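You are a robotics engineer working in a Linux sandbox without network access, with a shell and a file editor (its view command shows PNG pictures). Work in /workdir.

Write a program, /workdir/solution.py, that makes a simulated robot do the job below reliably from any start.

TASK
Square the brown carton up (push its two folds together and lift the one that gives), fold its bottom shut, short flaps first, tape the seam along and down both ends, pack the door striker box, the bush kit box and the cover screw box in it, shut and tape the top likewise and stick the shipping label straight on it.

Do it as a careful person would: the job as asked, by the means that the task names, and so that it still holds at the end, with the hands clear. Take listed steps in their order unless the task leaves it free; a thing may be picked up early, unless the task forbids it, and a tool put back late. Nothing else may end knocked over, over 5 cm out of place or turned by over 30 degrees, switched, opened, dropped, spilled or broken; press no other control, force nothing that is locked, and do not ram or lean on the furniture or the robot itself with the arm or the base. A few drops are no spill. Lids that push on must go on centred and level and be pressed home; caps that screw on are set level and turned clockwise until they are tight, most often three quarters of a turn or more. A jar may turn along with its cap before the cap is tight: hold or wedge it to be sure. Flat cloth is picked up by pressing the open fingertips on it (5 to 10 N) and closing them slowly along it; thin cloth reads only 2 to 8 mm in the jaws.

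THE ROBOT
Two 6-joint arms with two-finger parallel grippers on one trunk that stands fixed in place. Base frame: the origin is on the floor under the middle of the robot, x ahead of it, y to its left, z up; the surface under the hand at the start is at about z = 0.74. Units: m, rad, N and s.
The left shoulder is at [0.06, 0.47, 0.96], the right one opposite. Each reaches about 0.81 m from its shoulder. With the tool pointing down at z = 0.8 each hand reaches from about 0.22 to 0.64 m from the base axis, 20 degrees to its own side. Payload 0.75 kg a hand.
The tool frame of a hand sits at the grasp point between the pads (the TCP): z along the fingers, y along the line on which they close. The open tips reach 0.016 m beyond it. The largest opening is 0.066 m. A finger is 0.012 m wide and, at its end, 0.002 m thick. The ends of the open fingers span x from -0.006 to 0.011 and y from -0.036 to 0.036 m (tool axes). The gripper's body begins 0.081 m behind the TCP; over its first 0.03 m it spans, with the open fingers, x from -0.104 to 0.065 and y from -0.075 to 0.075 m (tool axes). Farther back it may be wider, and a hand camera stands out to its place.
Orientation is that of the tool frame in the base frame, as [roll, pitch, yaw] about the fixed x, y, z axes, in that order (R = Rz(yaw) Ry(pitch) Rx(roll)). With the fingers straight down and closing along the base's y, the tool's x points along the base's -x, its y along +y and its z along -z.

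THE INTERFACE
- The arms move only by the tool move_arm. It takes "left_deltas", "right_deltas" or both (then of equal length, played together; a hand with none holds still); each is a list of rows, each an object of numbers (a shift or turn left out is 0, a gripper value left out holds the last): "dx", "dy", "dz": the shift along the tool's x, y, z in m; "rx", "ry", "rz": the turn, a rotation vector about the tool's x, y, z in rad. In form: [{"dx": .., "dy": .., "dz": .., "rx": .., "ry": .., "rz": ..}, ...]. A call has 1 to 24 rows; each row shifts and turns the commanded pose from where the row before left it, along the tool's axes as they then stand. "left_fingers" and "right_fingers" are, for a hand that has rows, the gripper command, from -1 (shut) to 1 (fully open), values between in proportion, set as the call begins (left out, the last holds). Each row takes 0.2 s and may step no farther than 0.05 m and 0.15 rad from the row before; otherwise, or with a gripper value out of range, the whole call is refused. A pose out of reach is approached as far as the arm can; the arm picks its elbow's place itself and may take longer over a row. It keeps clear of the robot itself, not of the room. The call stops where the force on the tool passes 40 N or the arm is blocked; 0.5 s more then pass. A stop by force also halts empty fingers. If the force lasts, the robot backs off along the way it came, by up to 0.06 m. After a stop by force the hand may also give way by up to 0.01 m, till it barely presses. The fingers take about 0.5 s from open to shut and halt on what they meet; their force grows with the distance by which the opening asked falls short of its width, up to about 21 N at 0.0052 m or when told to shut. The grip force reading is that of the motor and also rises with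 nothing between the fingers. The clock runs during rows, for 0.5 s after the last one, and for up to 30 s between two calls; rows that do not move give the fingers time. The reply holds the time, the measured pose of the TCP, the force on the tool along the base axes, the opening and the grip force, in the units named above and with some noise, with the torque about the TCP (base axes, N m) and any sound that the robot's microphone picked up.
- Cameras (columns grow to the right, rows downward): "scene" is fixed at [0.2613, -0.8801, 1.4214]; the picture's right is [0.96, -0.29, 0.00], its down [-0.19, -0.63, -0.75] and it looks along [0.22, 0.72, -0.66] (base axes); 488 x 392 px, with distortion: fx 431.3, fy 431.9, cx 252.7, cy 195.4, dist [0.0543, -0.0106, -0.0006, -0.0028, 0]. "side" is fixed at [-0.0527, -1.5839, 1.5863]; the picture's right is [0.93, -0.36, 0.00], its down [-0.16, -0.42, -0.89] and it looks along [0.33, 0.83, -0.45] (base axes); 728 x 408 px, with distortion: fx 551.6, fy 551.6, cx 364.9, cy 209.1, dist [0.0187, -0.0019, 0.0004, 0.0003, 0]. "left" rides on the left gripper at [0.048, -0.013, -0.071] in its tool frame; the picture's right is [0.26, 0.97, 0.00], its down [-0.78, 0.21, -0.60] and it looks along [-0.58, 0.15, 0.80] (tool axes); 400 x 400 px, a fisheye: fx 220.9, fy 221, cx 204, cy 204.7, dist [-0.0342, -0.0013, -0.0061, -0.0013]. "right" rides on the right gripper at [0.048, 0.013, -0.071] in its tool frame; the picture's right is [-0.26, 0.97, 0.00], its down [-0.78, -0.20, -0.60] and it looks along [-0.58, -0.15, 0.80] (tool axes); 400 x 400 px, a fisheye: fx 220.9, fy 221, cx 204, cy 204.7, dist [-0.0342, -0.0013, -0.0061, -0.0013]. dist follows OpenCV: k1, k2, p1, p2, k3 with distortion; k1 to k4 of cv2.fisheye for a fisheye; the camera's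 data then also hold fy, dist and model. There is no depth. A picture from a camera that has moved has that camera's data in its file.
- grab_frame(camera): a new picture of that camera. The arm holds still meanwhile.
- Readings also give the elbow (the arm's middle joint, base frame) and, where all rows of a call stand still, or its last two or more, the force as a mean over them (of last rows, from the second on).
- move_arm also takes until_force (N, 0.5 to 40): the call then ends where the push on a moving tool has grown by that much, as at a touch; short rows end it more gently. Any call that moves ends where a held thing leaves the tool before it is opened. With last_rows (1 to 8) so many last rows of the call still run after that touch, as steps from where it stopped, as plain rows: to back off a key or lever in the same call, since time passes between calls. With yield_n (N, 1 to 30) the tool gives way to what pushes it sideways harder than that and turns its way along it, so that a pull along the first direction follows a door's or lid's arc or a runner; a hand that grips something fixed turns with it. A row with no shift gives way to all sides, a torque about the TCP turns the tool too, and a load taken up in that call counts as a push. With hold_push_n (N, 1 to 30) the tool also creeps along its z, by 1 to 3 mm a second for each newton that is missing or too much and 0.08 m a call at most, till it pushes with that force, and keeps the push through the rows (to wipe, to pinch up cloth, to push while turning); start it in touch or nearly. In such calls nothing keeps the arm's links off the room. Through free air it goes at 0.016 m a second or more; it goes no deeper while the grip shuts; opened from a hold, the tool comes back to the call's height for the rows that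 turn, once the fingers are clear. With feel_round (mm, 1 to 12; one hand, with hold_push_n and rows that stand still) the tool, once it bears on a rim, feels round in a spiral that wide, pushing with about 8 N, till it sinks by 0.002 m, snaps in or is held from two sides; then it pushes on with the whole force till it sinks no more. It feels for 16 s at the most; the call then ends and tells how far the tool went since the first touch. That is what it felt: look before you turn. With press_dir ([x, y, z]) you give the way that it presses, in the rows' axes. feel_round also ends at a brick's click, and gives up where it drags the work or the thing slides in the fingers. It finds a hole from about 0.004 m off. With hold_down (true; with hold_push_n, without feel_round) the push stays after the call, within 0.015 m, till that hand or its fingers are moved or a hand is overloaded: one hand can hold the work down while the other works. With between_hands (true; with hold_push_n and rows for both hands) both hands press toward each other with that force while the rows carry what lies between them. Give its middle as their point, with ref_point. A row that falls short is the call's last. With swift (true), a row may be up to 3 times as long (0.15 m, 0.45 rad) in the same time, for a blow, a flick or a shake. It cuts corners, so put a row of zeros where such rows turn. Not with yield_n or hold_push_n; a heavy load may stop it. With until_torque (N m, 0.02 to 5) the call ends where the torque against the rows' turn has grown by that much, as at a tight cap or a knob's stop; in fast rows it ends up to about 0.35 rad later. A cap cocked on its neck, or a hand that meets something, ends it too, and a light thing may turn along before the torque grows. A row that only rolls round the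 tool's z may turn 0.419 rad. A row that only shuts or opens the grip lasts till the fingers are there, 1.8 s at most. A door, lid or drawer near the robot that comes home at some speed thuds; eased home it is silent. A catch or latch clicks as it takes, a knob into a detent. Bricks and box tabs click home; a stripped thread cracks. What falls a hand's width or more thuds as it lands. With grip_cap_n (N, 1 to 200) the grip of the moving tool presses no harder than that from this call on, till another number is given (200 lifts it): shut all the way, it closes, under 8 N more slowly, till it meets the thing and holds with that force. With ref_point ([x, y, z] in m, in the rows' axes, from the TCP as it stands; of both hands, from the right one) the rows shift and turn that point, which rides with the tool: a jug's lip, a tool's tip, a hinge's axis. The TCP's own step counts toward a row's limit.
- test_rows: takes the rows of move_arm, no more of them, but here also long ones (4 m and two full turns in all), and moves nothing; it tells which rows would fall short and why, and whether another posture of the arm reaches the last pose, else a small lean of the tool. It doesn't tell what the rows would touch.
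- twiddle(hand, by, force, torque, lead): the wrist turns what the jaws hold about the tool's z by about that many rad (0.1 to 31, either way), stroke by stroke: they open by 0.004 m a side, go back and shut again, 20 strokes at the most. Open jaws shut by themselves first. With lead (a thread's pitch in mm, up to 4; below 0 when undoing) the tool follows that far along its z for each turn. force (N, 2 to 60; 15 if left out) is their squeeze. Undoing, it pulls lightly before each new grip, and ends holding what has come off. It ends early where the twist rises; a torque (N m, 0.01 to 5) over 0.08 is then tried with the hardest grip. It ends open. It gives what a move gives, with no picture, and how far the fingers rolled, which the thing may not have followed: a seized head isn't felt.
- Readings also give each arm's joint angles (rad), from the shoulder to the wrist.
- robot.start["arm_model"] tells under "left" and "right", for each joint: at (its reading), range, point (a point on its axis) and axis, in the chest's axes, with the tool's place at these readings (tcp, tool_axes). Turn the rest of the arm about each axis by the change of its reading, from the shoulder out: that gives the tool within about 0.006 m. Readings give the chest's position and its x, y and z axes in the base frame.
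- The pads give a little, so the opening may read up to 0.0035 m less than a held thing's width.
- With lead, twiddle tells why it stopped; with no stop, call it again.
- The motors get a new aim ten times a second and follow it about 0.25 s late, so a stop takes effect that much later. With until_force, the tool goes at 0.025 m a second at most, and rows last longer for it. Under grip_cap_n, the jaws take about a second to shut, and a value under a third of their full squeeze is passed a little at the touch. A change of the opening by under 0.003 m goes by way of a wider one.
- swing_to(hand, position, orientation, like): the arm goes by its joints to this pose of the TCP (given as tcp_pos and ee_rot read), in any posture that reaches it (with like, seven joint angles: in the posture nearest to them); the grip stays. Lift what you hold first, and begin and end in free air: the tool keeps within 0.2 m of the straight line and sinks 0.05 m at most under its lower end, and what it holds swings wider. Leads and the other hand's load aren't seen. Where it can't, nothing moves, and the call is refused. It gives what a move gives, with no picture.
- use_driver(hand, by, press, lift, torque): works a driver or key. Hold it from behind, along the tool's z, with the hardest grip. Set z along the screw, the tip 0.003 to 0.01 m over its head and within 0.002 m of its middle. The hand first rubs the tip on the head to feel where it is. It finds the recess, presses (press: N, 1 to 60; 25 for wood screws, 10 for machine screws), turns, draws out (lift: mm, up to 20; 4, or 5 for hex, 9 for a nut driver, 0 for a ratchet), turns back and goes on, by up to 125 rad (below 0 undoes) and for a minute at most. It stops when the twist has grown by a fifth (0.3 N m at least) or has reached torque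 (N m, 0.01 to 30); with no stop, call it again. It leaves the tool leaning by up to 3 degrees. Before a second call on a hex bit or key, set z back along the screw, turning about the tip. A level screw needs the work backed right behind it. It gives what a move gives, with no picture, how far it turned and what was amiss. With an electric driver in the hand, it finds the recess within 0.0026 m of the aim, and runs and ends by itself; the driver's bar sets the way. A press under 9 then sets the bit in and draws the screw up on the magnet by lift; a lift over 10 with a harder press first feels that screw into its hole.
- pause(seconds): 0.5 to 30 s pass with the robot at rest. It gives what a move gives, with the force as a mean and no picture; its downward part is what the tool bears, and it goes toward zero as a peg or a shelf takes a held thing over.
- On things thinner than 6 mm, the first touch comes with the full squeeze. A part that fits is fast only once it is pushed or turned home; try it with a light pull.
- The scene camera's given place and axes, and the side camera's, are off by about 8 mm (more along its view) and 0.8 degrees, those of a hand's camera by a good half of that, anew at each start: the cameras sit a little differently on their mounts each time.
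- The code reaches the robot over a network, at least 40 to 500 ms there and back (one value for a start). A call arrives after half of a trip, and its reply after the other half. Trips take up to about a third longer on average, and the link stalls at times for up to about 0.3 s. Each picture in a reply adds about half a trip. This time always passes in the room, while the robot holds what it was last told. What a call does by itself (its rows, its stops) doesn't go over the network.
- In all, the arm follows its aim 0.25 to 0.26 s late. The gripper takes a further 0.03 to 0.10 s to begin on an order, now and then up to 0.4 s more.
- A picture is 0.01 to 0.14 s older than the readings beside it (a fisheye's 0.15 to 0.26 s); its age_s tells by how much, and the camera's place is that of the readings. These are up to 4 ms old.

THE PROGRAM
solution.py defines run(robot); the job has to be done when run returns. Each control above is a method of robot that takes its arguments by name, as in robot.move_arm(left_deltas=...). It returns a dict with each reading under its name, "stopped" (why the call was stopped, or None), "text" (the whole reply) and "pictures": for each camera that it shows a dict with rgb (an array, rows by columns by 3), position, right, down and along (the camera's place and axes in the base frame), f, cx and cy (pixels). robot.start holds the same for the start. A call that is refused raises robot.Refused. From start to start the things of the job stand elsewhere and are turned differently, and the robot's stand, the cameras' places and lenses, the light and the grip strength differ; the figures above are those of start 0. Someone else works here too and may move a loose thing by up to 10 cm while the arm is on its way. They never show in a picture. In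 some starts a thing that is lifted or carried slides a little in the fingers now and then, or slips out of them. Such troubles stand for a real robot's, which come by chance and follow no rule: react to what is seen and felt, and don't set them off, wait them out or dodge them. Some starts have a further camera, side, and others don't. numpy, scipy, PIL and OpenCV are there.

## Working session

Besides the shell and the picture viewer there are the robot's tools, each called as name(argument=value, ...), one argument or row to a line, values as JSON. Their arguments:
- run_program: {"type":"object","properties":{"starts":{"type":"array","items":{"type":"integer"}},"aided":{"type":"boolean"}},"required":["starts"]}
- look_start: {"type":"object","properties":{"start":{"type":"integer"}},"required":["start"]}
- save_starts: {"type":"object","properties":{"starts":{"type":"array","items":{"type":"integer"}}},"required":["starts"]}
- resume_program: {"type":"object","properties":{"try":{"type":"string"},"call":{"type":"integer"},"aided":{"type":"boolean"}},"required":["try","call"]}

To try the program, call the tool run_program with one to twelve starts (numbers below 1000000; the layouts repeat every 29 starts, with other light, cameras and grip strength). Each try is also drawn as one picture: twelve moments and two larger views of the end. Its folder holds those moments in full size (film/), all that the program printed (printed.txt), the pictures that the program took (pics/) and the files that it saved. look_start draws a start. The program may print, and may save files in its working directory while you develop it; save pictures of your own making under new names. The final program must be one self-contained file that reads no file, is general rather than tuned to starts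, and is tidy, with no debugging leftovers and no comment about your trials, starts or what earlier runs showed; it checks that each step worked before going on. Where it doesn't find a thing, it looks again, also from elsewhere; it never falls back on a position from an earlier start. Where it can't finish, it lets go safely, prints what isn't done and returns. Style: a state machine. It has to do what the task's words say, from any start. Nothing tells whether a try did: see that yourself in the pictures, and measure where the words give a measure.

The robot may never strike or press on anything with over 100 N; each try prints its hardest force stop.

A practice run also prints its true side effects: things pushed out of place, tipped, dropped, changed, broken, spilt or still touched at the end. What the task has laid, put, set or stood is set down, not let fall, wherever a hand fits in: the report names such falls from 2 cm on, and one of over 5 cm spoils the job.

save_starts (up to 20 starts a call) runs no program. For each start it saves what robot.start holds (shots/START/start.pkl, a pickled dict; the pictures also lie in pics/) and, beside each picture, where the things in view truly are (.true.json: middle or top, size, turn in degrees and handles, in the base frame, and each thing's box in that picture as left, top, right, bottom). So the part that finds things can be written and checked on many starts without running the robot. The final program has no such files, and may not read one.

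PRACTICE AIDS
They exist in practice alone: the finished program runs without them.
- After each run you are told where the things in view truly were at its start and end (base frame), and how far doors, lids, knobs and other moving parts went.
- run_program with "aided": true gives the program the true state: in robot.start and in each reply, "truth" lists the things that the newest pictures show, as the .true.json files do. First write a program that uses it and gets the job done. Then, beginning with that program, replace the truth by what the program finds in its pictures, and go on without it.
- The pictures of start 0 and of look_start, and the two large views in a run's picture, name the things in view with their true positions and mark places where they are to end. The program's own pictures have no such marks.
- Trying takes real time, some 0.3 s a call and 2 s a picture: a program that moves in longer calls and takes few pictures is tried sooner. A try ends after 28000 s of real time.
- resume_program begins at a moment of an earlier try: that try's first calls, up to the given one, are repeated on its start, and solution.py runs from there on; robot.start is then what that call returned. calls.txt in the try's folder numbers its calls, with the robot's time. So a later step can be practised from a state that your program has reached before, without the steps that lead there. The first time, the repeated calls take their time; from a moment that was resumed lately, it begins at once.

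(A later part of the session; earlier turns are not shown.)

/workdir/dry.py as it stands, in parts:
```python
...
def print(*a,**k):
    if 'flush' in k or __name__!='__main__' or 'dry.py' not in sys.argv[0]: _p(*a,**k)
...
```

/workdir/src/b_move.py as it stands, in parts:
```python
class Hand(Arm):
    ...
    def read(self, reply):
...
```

```bash
cd /workdir; grep -v "fallen\|^  *miss" runs/110_start157/out.txt | sed -n '/take_gun/,$p' | cut -c1-220 | head -110
```

```text
[14] take_gun #280 t475 r486
  #284 carton True (380,-89) 29.9 op93 (88,90,87,90) | T yaw-60 tilt90 bbf=85.3 fbf=86.4 in[0.385,-0.092,0.911] lbf=89.6 lw=87.5 rbf=89.6 rw=87.5
  #289 measure tape gun True (532,-562) 10 err (-2,4)-0.3
  #296 measure tape gun True (570,-559) 77 err (-2,6)-0.7
  #300 measure tape gun True (570,-560) 77 err (-2,5)-0.8
   grasp   (-54,-468,-150)  F(0,0,4) g21.7 
   in hand 0.97 [ 1.3 -1.5  2.   0.1 -0.7 -0.1]
   up      (-3,-187,-26) true(-2,-193,-26) rot(1,1,0) F(1,1,-8) g21.7 
[15] tape_near_end #308 t521 r543
   roll    (0,-124,-47) true(2,-130,-47) rot(1,0,0) F(2,-5,-8) g21.7  rip
   roll    (0,-124,-6) true(3,-130,-10) rot(0,0,2) F(0,-4,-10) g21.7  rip rip
   roll    (-1,-125,-3) true(1,-130,-7) rot(0,1,1) F(-3,2,-4) g21.7  rip rip
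[16] tape_seam #315 t528 r555
   in hand 0.88 [ 1.  -1.   2.2 -1.6 -0.   0.6]
   land    (1,-91,11) true(-2,-98,12) rot(-1,-1,0) F(-1,-1,4) g21.7 
   roll    (1,0,10) true(-1,-6,12) rot(1,-1,0) F(-3,-2,4) g21.7  rip, rip, rip
   roll    (1,103,10) true(-1,96,12) rot(-2,-1,1) F(-3,-4,4) g21.7  rip, rip, rip
[17] tape_far_end #328 t552 r589
   in hand 0.75 [1.1 0.3 0.2 0.6 0.7 0.8]
   round   (-1,131,-8) true(-4,129,-7) rot(-1,-1,0) F(-2,-2,-3) g21.7 
   roll    (0,123,-14) true(-4,123,-16) rot(0,-2,-1) F(5,13,-8) g21.7  rip
   roll    (1,123,-27) true(-3,123,-28) rot(-1,-2,-1) F(0,4,-1) g21.7  rip
   roll    (0,123,-46) true(-4,122,-47) rot(-1,-2,0) F(1,4,-2) g21.7  rip
[18] cut_tape #339 t566 r612
   roll    (2,117,-51) true(-4,127,-54) rot(0,-2,-4) F(5,8,-7) g22.0  rip
  #342 L623 r(278,87,1049)e(11,-4,-5)F(-1,9,-6)g22.0 l(419,-27,931)e(1,1,3)F(-4,1,14)g2.1 heard: snap
   roll    (5,119,-51) true(-1,129,-52) rot(0,-2,-3) F(4,9,-6) g22.0  rip snap
   roll    (-2,144,-46) true(-9,154,-47) rot(0,-2,-3) F(-4,-6,-3) g22.1  rip snap
[19] lay_gun_down #345 t574 r624
   in hand 0.99 [ 1.3 -0.6  0.7 -0.1  0.1 -0. ]
  #355 measure tape gun True (572,-558) 78 err (-2,6)-0.5
[20] check_tape #355 t597 r656
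  #364 carton True (384,-89) 30.4 op93 (89,90,90,90) | T yaw-59 tilt90 bbf=90.2 fbf=90 in[0.387,-0.091,0.911] lbf=89.9 lw=87.4 rbf=89.9 rw=87.4
   taped 21 16 57
   taped 21 36 42
   taped 21 44 51
check_tape: the tape has a gap
   at Trouble [('check_tape', 744)]
  #376 T yaw-59 tilt90 bbf=90.2 fbf=90 in[0.387,-0.091,0.911] lbf=89.9 lw=87.4 rbf=89.9 rw=87.4
[21] trouble #376
[22] recover #376 t622 r681
[23] take_gun #381 t628 r685
  #388 carton True (381,-89) 31.4 op93 (88,90,88,90) | T yaw-59 tilt90 bbf=90.2 fbf=90 in[0.387,-0.091,0.911] lbf=89.9 lw=87.4 rbf=89.9 rw=87.4
  #393 measure tape gun True (572,-558) 77 err (-2,6)-0.6
   grasp   (-64,-467,-150)  F(6,-7,-2) g21.7 
   in hand 0.98 [ 0.9 -1.3  0.2  0.5 -1.1  0.5]
   up      (-2,-189,-29) true(-4,-194,-30) rot(0,1,1) F(0,0,-9) g21.7 
[24] tape_near_end #402 t662 r723
   roll    (0,-125,-45) true(-1,-129,-44) rot(0,1,0) F(3,-5,-8) g21.7  rip
   roll    (0,-125,0) true(-2,-129,-2) rot(-1,0,1) F(-1,-4,-8) g21.7  rip rip
   roll    (0,-126,1) true(-3,-130,-1) rot(0,0,1) F(-3,2,-4) g21.7  rip rip
[25] tape_seam #411 t671 r738
   in hand 0.91 [ 0.1 -1.   0.8 -1.6 -0.9  0.7]
   land    (1,-90,11) true(2,-97,12) rot(4,0,1) F(1,-1,3) g21.7 
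   roll    (1,1,10) true(2,-5,12) rot(3,0,0) F(-2,-3,3) g21.7  rip, rip, rip
   roll    (0,105,10) true(-2,100,13) rot(1,-1,0) F(-2,-3,3) g21.7  rip, rip, rip
[26] tape_far_end #421 t690 r767
   in hand 0.76 [ 0.2 -0.2 -0.5  0.4 -0.4  0.7]
   round   (0,132,-6) true(-2,128,-4) rot(0,-1,0) F(-1,-2,-2) g21.7 
   roll    (-1,125,-13) true(-4,124,-15) rot(0,-1,-1) F(6,15,-7) g21.7  rip
   roll    (0,125,-28) true(-3,124,-29) rot(0,-1,-1) F(-1,2,-2) g21.7  rip
   roll    (0,125,-47) true(-1,123,-48) rot(0,-1,0) F(-1,4,0) g21.7  rip
[27] cut_tape #434 t706 r791
  #435 L623 r(269,91,1041)e(4,-2,-12)F(-2,8,-7)g21.8 l(421,-26,931)e(2,0,3)F(-1,-1,14)g2.2 heard: snap
   roll    (-1,117,-55) true(-7,123,-56) rot(0,-1,-2) F(3,8,-7) g21.8  rip snap
   roll    (-4,136,-50) true(-9,145,-52) rot(1,-1,-3) F(-4,-5,-3) g21.8  rip snap
[28] lay_gun_down #438 t713 r801
   in hand 0.97 [ 0.4 -1.4  0.8 -0.3 -1.3 -0.6]
  #448 measure tape gun True (570,-557) 78 err (-2,7)-0.1
[29] check_tape #448 t737 r832
  #457 carton True (389,-89) 34.1 op93 (90,90,90,90) | T yaw-56 tilt90 bbf=90.1 btf=-1 fbf=89.8 in[0.392,-0.09,0.911] lbf=89.8 lw=87.4 rbf=89.8 rw=87.4
   taped 21 16 58
   taped 21 30 42
   taped 21 44 52
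check_tape: the tape has a gap
   at Trouble [('check_tape', 744)]
  #469 T yaw-56 tilt90 bbf=90.1 fbf=89.8 in[0.392,-0.09,0.911] lbf=89.8 lw=87.4 rbf=89.8 rw=87.4
[30] trouble #469
[31] recover #469 t762 r854
[32] take_gun #474 t768 r858
  #481 carton True (386,-89) 34.7 op94 (88,90,88,90) | T yaw-56 tilt90 bbf=90.1 btf=-1.2 fbf=89.8 in[0.392,-0.09,0.911] lbf=89.8 lw=87.4 rbf=89.8 rw=87.4
  #486 measure tape gun True (571,-558) 78 err (-1,6)-0.4
   grasp   (-93,-461,-149)  F(5,-5,-1) g21.7 
   in hand 0.77 [ 0.4 -0.8 -0.4 -0.8  0.3  1. ]
   up      (6,-194,-27) true(3,-193,-30) rot(1,0,0) F(-3,2,-3) g21.7 
[33] tape_near_end #496 t803 r894
   roll    (1,-130,-47) true(-1,-129,-48) rot(0,1,0) F(3,-6,-7) g21.7 
   roll    (2,-131,-47) true(-1,-129,-50) rot(0,0,0) F(2,-7,-10) g21.7  rip
   roll    (1,-131,-6) true(-2,-130,-7) rot(0,1,0) F(0,-5,-9) g21.7  rip rip
   roll    (0,-134,-4) true(-1,-133,-5) rot(1,1,0) F(-3,3,-2) g21.7  rip rip
[34] tape_seam #506 t812 r909
   in hand 0.7 [ 0.  -0.6 -0.2 -2.9  1.6  0.9]
   land    (4,-91,16) true(-2,-101,13) rot(4,-1,0) F(-1,0,7) g21.7 
   roll    (3,0,16) true(-6,-11,12) rot(0,-2,0) F(-4,-3,4) g21.7  rip, rip, rip
   roll    (4,103,16) true(0,94,13) rot(3,-1,0) F(-3,-4,4) g21.7  rip, rip, rip
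[35] tape_far_end #516 t831 r943
   in hand 0.62 [ 0.7 -0.  -0.9 -2.3  0.4  0.3]
   round   (-2,137,-8) true(-3,123,-8) rot(2,-1,0) F(0,4,-2) g21.7 
   roll    (-5,129,-19) true(-9,123,-21) rot(2,-1,-1) F(4,15,-8) g21.7  rip
   roll    (-3,129,-31) true(-7,123,-32) rot(2,-1,-1) F(-3,1,-1) g21.7 
   roll    (-3,129,-32) true(-8,122,-32) rot(3,-1,0) F(-4,3,-1) g21.7 
   roll    (-3,129,-32) true(-8,122,-34) rot(2,-1,-1) F(-4,6,-1) g21.7 
   roll    (-3,129,-50) true(-7,123,-53) rot(3,-1,-1) F(-3,4,-1) g21.7  rip
[36] cut_tape #533 t849 r977
  #534 L623 r(266,81,1042)e(6,-5,-11)F(-2,9,-4)g22.7 l(422,-23,931)e(8,3,3)F(3,-3,12)g2.2 heard: snap
   roll    (-2,114,-55) true(-25,134,-64) rot(3,-4,-5) F(4,9,-4) g22.7  rip snap
   roll    (-3,123,-54) true(-26,143,-63) rot(4,-4,-5) F(-3,-5,-3) g22.7  rip snap
[37] lay_gun_down #537 t856 r990
  #538 L702 r(602,-404,1042)e(-152,213,53)F(3,4,0)g21.7 heard: rip, snap, rip
  #539 L702 r(602,-404,1042)e(-5,-8,-12)F(-4,1,-4)g21.7 heard: snap
```

```bash
cd /workdir; grep -n "def taped" -A32 src/f_see.py; cat tapes.py; for s in 68 123 143 150 157 171 122 126 156 170 172 92; do echo "== $s"; grep -A3 "check_tape #" runs/110_start$s/out.txt | grep -c taped; grep "taped\|has a gap" runs/110_start$s/out.txt | tr '\n' ';' | sed 's/   taped//g; s/check_tape: the tape has a gap/ GAP/g'; echo; done
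```

```text
251:def taped(views, top, start, end, normal):
252-    """Whether a line on the carton differs in colour, all along, from the card on either side of it."""
253-    across, found = np.outer((-0.04, -0.033, -0.014, -0.008, 0.008, 0.014, 0.033, 0.04), X), []
254-    logs = [np.log(cv2.GaussianBlur(view.rgb.astype(np.float32), (0, 0), 1) + 5) for view in views]
255-    for spot in np.linspace(start, end, 21):
256-        points, contrasts = top(spot + across), []
257-        for view, log in zip(views, logs):
258-            if view.shows(points).all() and unit(view.pose.p - top(spot)) @ top.R @ normal > 0.3:
259-                colours = view.sample(log, points[None])[0]
260-                hues = colours[:, ::2] - colours[:, 1:2]
261-                contrasts.append(min(norm(hues[2:6].mean(0) - side.mean(0)) for side in (hues[:2], hues[6:])))
262-        found += sorted(contrasts)[-1:]
263-    print('   taped', len(found), *('%.0f' % (c * 100) for c in np.percentile(found or [0], (0, 50))))  # DEV
264-    return len(found) > 3 and min(found) > max(0.06, 0.3 * np.median(found))
265-
266-
267-def gun_in_hand(view, grip):
268-    """The gun's frame in the hand that took the view, or None if it is not there."""
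269-    def slipped(v):
270-        return grip.inv @ put(grip.p, grip.p + v[:3], rot(v[3:]))
271-
272-    view.cover, hand = view.cover[:0], view.hand.true_pose(view.q)
273-    fit = Fit([view], 'red', lambda v: gun_faces(hand @ slipped(v)), np.zeros(6), [0.004] * 3 + [0.1] * 3, (40, 24, 12, 6, 3, 3))
274-    print('   in hand', round(fit.share, 2), (fit.values * ([1e3] * 3 + [1 / DEG] * 3)).round(1))  # DEV
275-    return slipped(fit.values) if fit.share > 0.45 else None
276-
277-
278-ARM_SPREAD = vec(10, 10, 10, 40, 40, 40, 6, 6, 4, 8, 8, 4, 4, 4, 8, 8) * 1e-3
279-
280-
281-def calibrate(views, place, reaches):
282-    """Fits the errors of the arms that took the views, and the place of the flat carton that they show."""
283-    hands = list(dict.fromkeys(view.hand for view in views))
#!/usr/bin/env python3
# tapes.py RUN [state]: unrolled strips (near wall | top | far wall) from the pictures after taping
exec(open('/workdir/src/lab.py').read())
ims=[]
for d in sorted(glob.glob(f'/workdir/runs/{sys.argv[1]}_*')):
    V=[v for v in views(d.split('/')[-1]) if v.log['state'] in sys.argv[2:] or ['check_tape'].count(v.log['state'])]
    G=[]
    for v in V:
        if not G or v.n-G[-1][-1].n>15: G.append([])
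        G[-1].append(v)
    for g in G:
        T={k:t for v in g for k,t in v.truth.items()}
        if 'brown carton inside' not in T: continue
        i=T['brown carton inside']; c=i.get('centre') or i.get('top'); up=c[2]>0.85; mid=BOTTOM_UP if up else UPRIGHT
        H=[v for v in g if v.hand]
        f=Fit(H,'brown',lambda v:carton_faces(on_bench(*v[:3])+Z*mid,v[3],np.full(4,np.pi/2),np.full(4,0 if up else np.pi/2)),[c[0],c[1],wrap((T['brown carton']['yaw']+90)*DEG,np.pi),np.pi/2],[.02,.02,.1,.1])
        top=on_bench(*f.values[:3])+Z*(mid+UPRIGHT); s,x=np.meshgrid(np.arange(-.2,.2,.001),np.arange(-.05,.05,.001)); over=np.maximum(np.abs(s)-OUTER_LONG,0)
        P=top(np.dstack([x,np.clip(s,-OUTER_LONG,OUTER_LONG),-over])); N=np.where((over>0)[...,None],np.sign(s)[...,None]*(top.R@Y),Z)
        sc=[((v.pose.p-P)*N).sum(2)/np.linalg.norm(v.pose.p-P,axis=2)**2*v.shows(P.reshape(-1,3)).reshape(s.shape) for v in g]
        im=np.take_along_axis(np.array([v.sample(v.rgb,P) for v in g]),np.argmax(sc,0)[None,...,None],0)[0].copy()
        cv2.putText(im,d.split('start')[1]+' '+str(g[0].n),(2,12),0,.4,(255,255,255)); im[-1]=0; im[:,-1]=0; ims.append(im)
show(ims,3 if len(ims)>8 else 2)
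== 68
6
 21 6 57; 21 25 26; 21 58 60; GAP; 21 53 57; 21 28 30; 21 57 60; 21 52 59; 21 27 28; 21 1 47;
== 123
6
 21 45 63; 21 37 40; 21 60 62; 21 29 64; 11 40 40; 21 0 1; GAP; 21 56 64; 14 39 39; 21 44 47;
== 143
6
 21 53 58; 12 34 36; 21 64 68; 21 55 59; 10 42 45; 21 1 8; GAP; 21 54 59; 12 41 45; 21 20 46;
== 150
6
 21 49 58; 9 27 38; 21 57 60; 21 39 60; 6 37 38; 21 1 8; GAP; 21 46 59; 10 36 37; 21 30 46;
== 157
4
 21 16 57; 21 36 42; 21 44 51; GAP; 21 16 58; 21 30 42; 21 44 52; GAP;
== 171
6
 21 43 59; 21 21 32; 21 54 57; 21 54 61; 21 20 36; 21 1 5; GAP; 21 56 61; 21 20 38; 21 46 48;
== 122
4
 21 59 61; 21 28 36; 21 62 63; 21 57 61; 21 29 40; 21 51 54;
== 126
4
 21 50 58; 9 27 28; 21 57 59; 21 41 59; 10 31 34; 21 40 47;
== 156
4
 21 60 63; 21 28 29; 21 58 59; 21 56 62; 21 25 32; 21 47 50;
== 170
4
 21 55 59; 21 33 34; 21 58 60; 21 46 53; 21 34 37; 21 45 52;
== 172
4
 21 47 56; 21 31 37; 21 69 71; 21 37 58; 21 21 35; 21 43 49;
== 92
4
 21 51 54; 14 33 36; 21 59 62; 21 53 56; 19 36 43; 21 20 47;
```

```bash
cd /workdir; grep -v "fallen\|^  *miss" runs/110_start157/out.txt | sed -n '/\[37\]/,/\[44\]/p' | cut -c1-220 | head -60; ls runs/110_start157 runs/110_start157/pics | head -150 | tr '\n' ' '
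```

```text
[37] lay_gun_down #537 t856 r990
  #538 L702 r(602,-404,1042)e(-152,213,53)F(3,4,0)g21.7 heard: rip, snap, rip
  #539 L702 r(602,-404,1042)e(-5,-8,-12)F(-4,1,-4)g21.7 heard: snap
   in hand 0.95 [ 5.8 -0.5 -0.1 -0.2 -0.6  0.1]
  #547 measure tape gun True (562,-563) 76 err (-2,7)-0.3
[38] check_tape #547 t881 r1026
  #556 carton True (406,-90) 44.9 op93 (90,90,90,90) | T yaw-45 tilt90 bbf=90 btf=-1.8 fbf=89.6 in[0.409,-0.092,0.911] lbf=89.7 lw=87.5 rbf=89.7 rw=87.5
check_tape: the work is out of reach
   at Trouble [('check_tape', 736), ('bring_to_station', 416), ('shift_carton', 420)]
  #563 T yaw-45 tilt90 bbf=90 btf=-1.8 fbf=89.6 in[0.409,-0.092,0.911] lbf=89.7 lw=87.5 rbf=89.7 rw=87.5
[39] trouble #563
[40] recover #563 t898 r1044
[41] take_gun #568 t904 r1050
  #575 carton True (405,-89) 45.2 op92 (88,90,88,90) | T yaw-45 tilt90 bbf=90 btf=-2.1 fbf=89.6 in[0.409,-0.092,0.911] lbf=89.7 lw=87.5 rbf=89.7 rw=87.5
  #579 measure tape gun True (562,-564) 76 err (-2,6)-0.4
   grasp   (-189,-421,-149)  F(-4,6,0) g21.7 
   in hand 0.95 [ 1.4 -1.  -0.6 -0.3 -0.7  0.6]
   up      (3,-192,-26) true(3,-197,-25) rot(0,1,0) F(-5,4,-2) g21.7 
[42] tape_near_end #589 t937 r1092
   roll    (-2,-125,-48) true(0,-129,-46) rot(1,1,0) F(4,-6,-9) g21.7 
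   roll    (-1,-125,-47) true(0,-129,-47) rot(1,1,0) F(3,-5,-10) g21.7 
   roll    (-1,-125,-46) true(2,-129,-46) rot(0,1,0) F(3,-8,-8) g21.7 
   roll    (0,-125,-46) true(2,-129,-46) rot(0,1,1) F(3,-8,-8) g21.7  rip
   roll    (0,-125,-6) true(1,-129,-5) rot(0,1,0) F(0,-4,-8) g21.7  rip rip
   roll    (-1,-130,-1) true(0,-136,-1) rot(0,1,0) F(-3,3,-2) g21.7  rip rip
[43] tape_seam #604 t949 r1112
   in hand 0.91 [ 5.2 -0.8  0.1 -1.4  0.6  0.6]
   land    (-1,-94,11) true(-2,-100,13) rot(2,-1,0) F(1,-2,4) g21.7 
   roll    (-1,-3,11) true(0,-9,12) rot(3,0,1) F(4,-2,4) g21.7  rip, rip, rip
   roll    (3,100,11) true(4,94,13) rot(2,-1,0) F(-3,-3,4) g21.7  rip, rip, rip
[44] tape_far_end #614 t968 r1146
runs/110_start157: calls.txt ck01.pkl ck02.pkl ck03.pkl ck04.pkl ck05.pkl ck06.pkl ck07.pkl ck08.pkl ck09.pkl ck10.pkl ck11.pkl ck12.pkl ck13.pkl ck14.pkl ck15.pkl ck16.pkl ck17.pkl ck18.pkl ck19.pkl ck20.pkl ck21.pkl ck22.pkl ck23.pkl ck24.pkl ck25.pkl ck26.pkl ck27.pkl ck28.pkl ck29.pkl ck30.pkl ck31.pkl ck32.pkl ck33.pkl ck34.pkl ck35.pkl ck36.pkl ck37.pkl ck38.pkl ck39.pkl ck40.pkl ck41.pkl ck42.pkl ck43.pkl ck44.pkl ck45.pkl ck46.pkl ck47.pkl ck48.pkl ck49.pkl ck50.pkl ck51.pkl ck52.pkl ck53.pkl ck54.pkl ck55.pkl ck56.pkl ck57.pkl ck58.pkl ck59.pkl ck60.pkl ck61.pkl ck62.pkl ck63.pkl ck64.pkl ck65.pkl ck66.pkl film film.png log.pkl moves.txt out.txt pics printed.txt solution.py  runs/110_start157/pics: 000_left.json 000_left.png 000_right.json 000_right.png 000_scene.json 000_scene.png 000_side.json 000_side.png 005_scene.json 005_scene.png 009_left.json 009_left.png 012_left.json 012_left.png 016_left.json 016_left.png 020_left.json 020_left.png 026_left.json 026_left.png 031_left.json 031_left.png 035_left.json 035_left.png 043_right.json 043_right.png 047_right.json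 047_right.png 052_right.json 052_right.png 057_right.json 057_right.png 062_right.json 062_right.png 069_right.json 069_right.png 074_right.json 074_right.png 079_scene.json 079_scene.png 080_side.json 080_side.png 083_right.json 083_right.png 087_left.json 087_left.png 090_left.json 090_left.png 094_left.json 094_left.png 097_left.json 097_left.png 102_left.json 102_left.png 105_left.json 105_left.png 110_left.json 110_left.png 129_left.json 129_left.png 136_scene.json 136_scene.png 137_side.json 137_side.png 139_left.json 139_left.png 141_right.json 141_right.png 150_left.json 150_left.png 156_scene.json 156_scene.png 
```

```bash
cd /workdir; export OMP_NUM_THREADS=1 OPENBLAS_NUM_THREADS=1; time ./tapes.py 110; cat src/lab.py | head -60
```

```text
# offline helper: everything in one namespace
import pickle,glob,json,sys,os,types
from PIL import Image
for _f in sorted(glob.glob('/workdir/src/[a-z]_*.py')): exec(compile(open(_f).read(),_f,'exec'))
np.set_printoptions(linewidth=200,suppress=True)
_m=types.ModuleType('devpose'); _m.Pose=Pose; sys.modules['devpose']=_m
def views(run,cams=None):
    out=[]
    for l in pickle.load(open(sorted(glob.glob('/workdir/runs/'+(run.replace('_','_start') if '_' in run and 'start' not in run else run+'*')))[0]+'/log.pkl','rb')):
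        if l['kind']!='pic' or (cams and l['cam'] not in cams): continue
        hs={}
        for k in HANDS:
            if 'q' in l: h=Arm(k); h.set_errors(l['errors'][k]); h.q=l['q'][k]; h.gap=l['gap'][k]
            else: h=Hand(k,l['r'])
            hs[k]=h
        v=View(l['pic'],hs.get(l['cam']),np.vstack([arm_shape(h,h.q,h.gap) for h in hs.values()])); v.hands=hs; v.truth={t['name']:t for t in l.get('truth') or []}; v.cam=l['cam']; v.state=l.get('state'); v.n=l.get('n'); v.pose=Pose(*l['mount']) if 'mount' in l else v.pose; v.log=l; out.append(v)
    return out
def show(ims,cols,scale=1):
    ims=[cv2.resize(i if i.ndim==3 else np.dstack([i]*3),None,fx=scale,fy=scale,interpolation=cv2.INTER_AREA if scale<1 else cv2.INTER_CUBIC) for i in map(lambda i:np.clip(i,0,255).astype(np.uint8),ims)]
    H=max(i.shape[0] for i in ims); W=max(i.shape[1] for i in ims); M=np.zeros((H*-(-len(ims)//cols),W*cols,3),np.uint8)
    for n,i in enumerate(ims): M[n//cols*H:n//cols*H+i.shape[0],n%cols*W:n%cols*W+i.shape[1]]=i
    Image.fromarray(M).save('/workdir/v/m.png')
tip=vec(0,0,0.016); G=0.066
def gunR(h,n,phi):
    gz=-vec(np.cos(h*DEG),np.sin(h*DEG),0); t=-np.cross(gz,n)
    return axes(gz,x=np.cos(phi*DEG)*n+np.sin(phi*DEG)*t)
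GH=Pose((-0.052,-0.017,-0.005),aim(0,56,0))
GUNS=np.vstack([rod((-0.14,-0.017,0),(-0.04,-0.017,0),0.019,5),[(0.031+0.026*np.cos(a),0.008+0.026*np.sin(a),0,0.031) for a in np.arange(8)*np.pi/4],[(0.1,-0.03,0,0.03),(0.135,-0.043,0.012,0.018),(0.135,-0.043,-0.012,0.018)]])
GC=Pose((-0.056,-0.017,-0.009),aim(180,90,0))
def wd(a,p): return norm(p.p-p.R[:,2]*HAND-a.shoulder)
def flap(out,hinge,a,r,off=0.002):
    a=a*DEG; return hinge+r*(Z*np.cos(a)-out*np.sin(a))+off*(out*np.cos(a)+Z*np.sin(a))
def trace(arm,poses,point=tip):
    q,c=arm.entry(poses,point=point)
    if q is None: return None
    Q=[q]; lean=0
    for a,b in zip(poses,poses[1:]):
        n=int(max(a.apart(b)[0]/0.02,a.apart(b)[1]/0.1))+1
        for k in range(n):
            p=a.toward(b,(k+1)/n); q=arm.follow(p,q,point)
            if q is None: return None
            lean=max(lean,arm.true_pose(q).apart(p)[1])
        Q.append(q)
    return np.array(Q),lean/DEG
import time
TR=pickle.load(open('/workdir/truth.pkl','rb'))
def shot(s,cam='scene'):
    st=pickle.load(open(f'/workdir/shots/{s}/start.pkl','rb')); hs={h:Hand(h,st) for h in HANDS}
    if cam not in st['pictures']: return None
    return View(st['pictures'][cam],hs.get(cam),np.vstack([arm_shape(h,h.q,h.gap) for h in hs.values()]))
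def draw(v,faces,im=None,col=(0,255,0),k=1):
    if im is None: im=cv2.resize(v.rgb,None,fx=k,fy=k,interpolation=cv2.INTER_CUBIC)
    w,n=outline(v,faces)
    for a in v.project(w@np.vstack(faces)): x,y=np.round((a+0.5)*k-0.5).astype(int); im[y,x]=col
    return im
def perr(p,t,period=np.pi,off=0):
    if p is None: return 'NONE'
    return '%d,%d,%d'%(*((p.p[:2]-t['centre'][:2])*1e3).round(),round(wrap(p.yaw-(t['yaw']+off)*DEG,period)/DEG))
real	0m27.916s
user	0m23.453s
sys	0m2.219s
```

View /workdir/v/m.png

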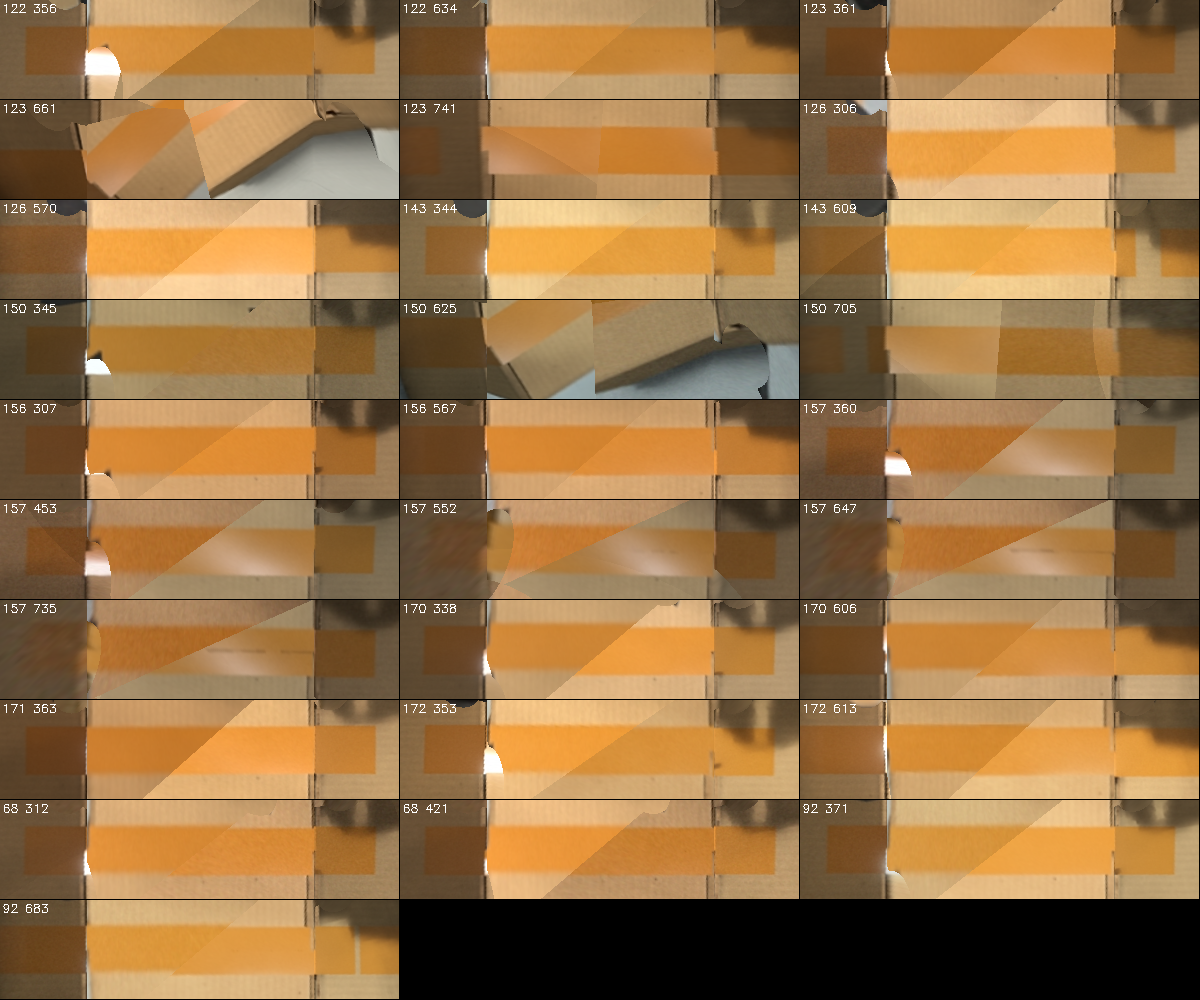

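```bash
cd /workdir; for s in 68 123 143 150 171 92 122 170; do echo "== $s"; python3 - <<E
import re
t=open('runs/110_start$s/out.txt').read()
i=t.find('] pack #'); j=t.find('tape_far_end #',i); k=t.find('check_tape #',j)
print('\n'.join(l[:150] for l in t[j:k].split('\n')[:-2] if 'measure' not in l))
E
done
```

```text
== 68
tape_far_end #651 t1049 r1244
   in hand 0.66 [ 1.4 -1.2 -2.3 -1.2 -1.1 -0.1]
   round   (0,133,-8) true(-1,130,-7) rot(1,-1,0) F(0,1,-5) g21.8 
   roll    (1,123,-10) true(-2,126,-22) rot(1,-2,-4) F(3,13,-7) g22.7 
   roll    (5,117,-10) true(1,125,-34) rot(1,-2,-8) F(3,11,-6) g23.8 
  #663 L623 r(233,177,914)e(19,-8,-4)F(-2,6,-6)g25.2 l(417,-27,858)e(2,2,3)F(-1,1,16)g2.5 heard: snap, rip
   roll    (8,109,-10) true(3,126,-48) rot(1,-3,-13) F(1,7,-6) g25.2  snap, rip
  #665 L623 r(244,155,914)e(8,-2,-5)F(-2,13,-6)g25.4 l(417,-27,858)e(2,2,3)F(0,0,16)g2.5 heard: snap, rip
   roll    (4,102,-28) true(-2,125,-66) rot(2,-3,-14) F(4,13,-6) g25.4  snap, rip
   roll    (3,95,-50) true(-3,125,-88) rot(1,-3,-15) F(4,11,-8) g25.9 
[37] cut_tape #668 t1066 r1278
   roll    (6,108,-50) true(0,153,-71) rot(2,-3,-15) F(4,6,-6) g26.0 
   roll    (7,110,-49) true(2,158,-65) rot(1,-3,-16) F(3,8,-6) g25.9 
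   roll    (0,146,-47) true(-6,180,-63) rot(1,-3,-12) F(-3,-7,-3) g25.1 
  #675 L623 r(252,141,974)e(3,-2,-1)F(1,-8,-2)g25.1 l(417,-27,858)e(2,1,3)F(-4,4,16)g2.5 heard: snap
   roll    (2,175,-46) true(-4,211,-63) rot(0,-2,-13) F(-3,-7,-2) g25.1  snap
   roll    (2,187,-46) true(-5,226,-63) rot(1,-3,-13) F(-4,-8,-3) g25.1  snap
[38] lay_gun_down #678 t1075 r1294
   in hand 0.79 [ 1.8 -1.8 -2.5 -1.7 -2.6  0.4]
== 123
tape_far_end #616 t1050 r1179
   in hand 0.69 [ 3.6  0.5 -1.1 -0.1 -1.1 -0.3]
   round   (1,132,-7) true(-2,131,-7) rot(0,-1,0) F(2,1,-2) g21.7 
   roll    (-2,124,-10) true(-4,124,-13) rot(0,0,-1) F(4,13,-6) g22.0 
   roll    (-2,124,-11) true(-4,124,-15) rot(0,-1,-1) F(4,13,-5) g22.0 
   roll    (-1,120,-11) true(-3,123,-23) rot(0,-1,-4) F(2,11,-4) g22.6 
   roll    (-1,113,-29) true(-5,124,-49) rot(0,-1,-7) F(5,12,-6) g23.6 
   roll    (1,109,-29) true(-2,124,-58) rot(0,-1,-10) F(2,8,-5) g24.2 
   roll    (3,104,-29) true(-1,125,-63) rot(0,-1,-12) F(3,10,-5) g25.1 
   roll    (-2,95,-50) true(-5,123,-85) rot(0,-1,-14) F(4,10,-7) g25.7 
[30] cut_tape #638 t1071 r1223
   roll    (-1,109,-55) true(-4,151,-74) rot(0,-1,-15) F(5,8,-6) g25.7 
   roll    (1,111,-53) true(-2,154,-68) rot(-1,-1,-14) F(4,8,-6) g25.7 
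  #643 L623 r(264,117,975)e(-2,-2,-5)F(-1,-8,-2)g24.8 l(417,-24,858)e(1,0,4)F(0,-1,15)g2.5 heard: snap
   roll    (-3,146,-50) true(-6,180,-64) rot(-1,-1,-11) F(-4,-7,-2) g24.8  snap
   roll    (-4,159,-50) true(-5,193,-64) rot(0,-1,-12) F(-4,-6,-2) g24.8  snap
[31] lay_gun_down #646 t1078 r1240
   in hand 0.77 [ 1.5 -0.2 -1.4 -0.9 -1.4 -0.1]
== 143
tape_far_end #576 t924 r1010
   in hand 0.76 [ 4.3  0.6  0.   0.5 -0.9  0.6]
   round   (-1,131,-8) true(-4,129,-10) rot(-1,-1,-1) F(-2,-4,-1) g21.8 
   roll    (-1,124,-9) true(-6,124,-18) rot(-1,-1,-3) F(5,13,-6) g22.3  rip
   roll    (-1,118,-28) true(-5,124,-44) rot(-1,-1,-5) F(4,12,-5) g22.9 
   roll    (2,111,-29) true(0,124,-58) rot(-1,-1,-10) F(3,11,-8) g23.7 
   roll    (4,106,-29) true(2,124,-63) rot(-1,-1,-12) F(3,11,-5) g24.6 
  #593 L623 r(243,136,914)e(6,-5,-8)F(-2,12,-8)g25.4 l(415,-29,858)e(1,0,5)F(0,-1,16)g3.4 heard: snap, rip
   roll    (0,96,-50) true(-3,123,-87) rot(-1,-1,-14) F(5,11,-8) g25.4  snap, rip
[30] lay_gun_down #594 t940 r1043
  #595 L702 r(566,-419,971)e(-161,274,71)F(3,5,-7)g21.8 heard: snap
   in hand 0.77 [ 0.8 -0.1 -0.7 -1.2 -1.1  0.1]
== 150
tape_far_end #592 t934 r1028
   in hand 0.81 [ 5.4  0.8  0.  -0.5 -1.1 -0.5]
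   round   (-1,133,-6) true(-3,130,-6) rot(0,-1,1) F(-4,-8,-2) g21.8 
   roll    (-1,125,-6) true(-1,124,-12) rot(1,-1,-1) F(4,14,-6) g22.2  rip
   roll    (2,120,-26) true(1,125,-40) rot(1,-1,-4) F(4,12,-8) g22.9 
   roll    (4,116,-26) true(2,127,-51) rot(1,-2,-8) F(2,8,-6) g23.3 
   roll    (7,107,-26) true(7,125,-61) rot(1,-1,-12) F(5,10,-6) g24.8 
  #609 L623 r(244,141,914)e(7,-2,-5)F(-2,13,-7)g25.2 l(416,-26,858)e(2,-1,4)F(-2,2,16)g3.7 heard: snap, rip
   roll    (2,100,-48) true(0,125,-82) rot(1,-1,-13) F(5,13,-7) g25.2  snap, rip
[30] lay_gun_down #610 t950 r1063
  #611 L702 r(565,-418,972)e(-156,284,74)F(3,5,-7)g21.8 heard: snap
   in hand 0.76 [ 1.4  0.7 -2.  -1.9 -0.4 -0.3]
== 171
tape_far_end #639 t1046 r1152
   in hand 0.72 [ 2.3  0.9  0.5 -0.1 -1.4  0.2]
   round   (1,130,-8) true(0,127,-7) rot(0,-1,0) F(-5,-7,-2) g21.7 
   roll    (2,125,-9) true(0,126,-18) rot(0,-1,-3) F(4,13,-7) g22.3  rip
   roll    (5,118,-28) true(3,126,-47) rot(0,-1,-7) F(3,12,-7) g23.2 
   roll    (6,113,-29) true(5,127,-56) rot(0,-1,-10) F(-1,7,-5) g23.9 
  #653 L623 r(235,166,913)e(22,-8,-6)F(-2,12,-6)g24.8 l(419,-27,858)e(0,1,3)F(-3,3,16)g3.4 heard: snap, rip
   roll    (9,106,-29) true(8,125,-63) rot(0,-1,-12) F(4,12,-6) g24.8  snap, rip
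   roll    (4,97,-49) true(4,126,-86) rot(0,-1,-15) F(4,10,-7) g25.7  rip
[35] cut_tape #656 t1063 r1189
   roll    (7,108,-50) true(8,149,-69) rot(1,-1,-14) F(4,7,-7) g25.7  rip
   roll    (10,109,-48) true(10,152,-63) rot(0,-1,-14) F(4,8,-6) g25.7  rip
   roll    (2,145,-46) true(5,179,-61) rot(0,0,-12) F(-4,-6,-2) g24.8  rip
   roll    (5,173,-44) true(7,208,-59) rot(0,0,-12) F(-3,-7,-2) g24.8  rip
  #665 L623 r(231,174,974)e(6,-1,1)F(0,-9,-3)g24.8 l(419,-27,858)e(2,0,3)F(2,-2,15)g3.4 heard: snap
   roll    (5,212,-43) true(8,246,-58) rot(0,0,-12) F(-5,-8,-3) g24.8  rip snap
   roll    (5,223,-43) true(7,257,-58) rot(0,0,-12) F(-5,-8,-2) g24.8  rip snap
[36] lay_gun_down #668 t1074 r1211
   in hand 0.75 [ 0.3  0.2 -0.1 -0.9 -0.9  0.2]
== 92
tape_far_end #643 t1080 r1158
   in hand 0.78 [ 1.7 -0.5  0.4 -1.6 -2.7  0. ]
   round   (-1,133,-8) true(2,131,-9) rot(2,-1,0) F(-3,-6,-1) g21.6 
   roll    (-1,127,-7) true(0,125,-9) rot(2,-1,0) F(5,13,-4) g21.6 
   roll    (-1,126,-7) true(0,125,-9) rot(2,-1,0) F(2,13,-4) g21.6 
   roll    (1,121,-8) true(0,125,-22) rot(2,-2,-4) F(3,13,-3) g22.8  rip
   roll    (3,116,-25) true(1,124,-41) rot(2,-2,-6) F(4,13,-5) g23.2  rip
   roll    (1,112,-46) true(-1,126,-65) rot(2,-2,-7) F(4,12,-5) g23.2 
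   roll    (2,108,-46) true(2,125,-70) rot(2,-2,-9) F(2,10,-5) g24.0 
   roll    (3,104,-47) true(3,125,-75) rot(1,-2,-11) F(1,9,-5) g24.4 
[34] cut_tape #664 t1099 r1192
  #665 L623 r(269,99,970)e(13,-6,-8)F(0,8,-7)g25.6 l(415,-26,858)e(1,3,3)F(-2,2,15)g3.2 heard: snap, rip
   roll    (4,108,-52) true(4,150,-71) rot(2,-2,-14) F(4,7,-7) g25.6  snap, rip
   roll    (0,133,-47) true(-1,164,-63) rot(1,-2,-11) F(-4,-5,-2) g24.8  snap, rip
[35] lay_gun_down #668 t1104 r1198
  #669 L702 r(560,-416,969)e(-132,234,58)F(3,4,-5)g21.6 heard: snap
   in hand 0.95 [ 6.4 -1.3  0.7 -0.7 -3.6  0.5]
== 122
tape_far_end #590 t908 r991
   in hand 0.84 [ 0.8 -0.3 -1.5  0.7 -0.5 -0.6]
   round   (-1,135,-8) true(-2,134,-5) rot(-1,-1,0) F(-1,0,-3) g21.7 
   roll    (-1,125,-12) true(-2,125,-11) rot(-1,-1,0) F(3,13,-5) g21.7 
   roll    (-1,124,-12) true(-2,124,-14) rot(-1,-1,-1) F(2,11,-5) g22.0  rip
   roll    (-2,120,-30) true(-2,124,-36) rot(-1,-1,-3) F(4,11,-5) g22.4 
   roll    (1,115,-31) true(-1,125,-46) rot(-1,-1,-6) F(2,9,-3) g23.2 
   roll    (3,110,-31) true(4,125,-57) rot(-1,-1,-10) F(2,11,-4) g23.9  rip
   roll    (2,99,-52) true(2,126,-82) rot(-1,0,-13) F(3,9,-6) g25.1 
[31] cut_tape #609 t924 r1024
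   roll    (1,109,-54) true(-1,146,-70) rot(-1,-1,-13) F(3,8,-6) g25.1 
   roll    (3,110,-52) true(4,148,-64) rot(0,-1,-13) F(3,8,-5) g25.1 
   roll    (-3,143,-49) true(-3,179,-62) rot(0,-1,-12) F(-4,-5,-3) g25.1 
  #616 L623 r(246,137,973)e(1,-4,-7)F(0,-7,-2)g25.1 l(416,-26,858)e(3,0,3)F(2,-3,16)g2.7 heard: snap
   roll    (-2,173,-51) true(-2,209,-64) rot(0,-1,-12) F(-3,-6,-2) g25.1  snap
   roll    (-2,185,-51) true(-1,222,-63) rot(-1,0,-13) F(-4,-6,-2) g25.1  snap
[32] lay_gun_down #619 t932 r1041
   in hand 0.95 [ 5.  -1.3 -0.7 -1.  -0.1 -0.5]
== 170
tape_far_end #574 t977 r1081
   in hand 0.8 [ 1.4 -1.6  0.9  2.4 -1.   0.4]
   round   (0,130,-9) true(0,130,-5) rot(-3,-1,0) F(-2,-5,-3) g21.7 
   roll    (1,121,-14) true(3,124,-11) rot(-3,0,-1) F(5,13,-8) g21.7  rip
   roll    (0,121,-31) true(0,123,-28) rot(-3,-1,-1) F(3,14,-9) g21.7  rip
   roll    (0,120,-51) true(2,124,-48) rot(-2,0,-1) F(4,13,-8) g21.7  rip
[29] cut_tape #587 t992 r1110
  #588 L623 r(271,102,970)e(3,-1,-11)F(-1,11,-8)g22.0 l(412,-25,858)e(2,1,3)F(2,-1,16)g3.2 heard: snap, rip, snap
   roll    (0,119,-55) true(3,124,-51) rot(-2,0,-2) F(4,10,-8) g22.0  rip snap, rip, snap
   roll    (2,133,-46) true(3,141,-44) rot(-3,0,-3) F(-4,-6,-2) g22.0  rip snap, rip, snap
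[30] lay_gun_down #591 t996 r1121
   in hand 0.9 [ 1.5 -2.4  0.5 -0.8 -0.9 -0.2]
```

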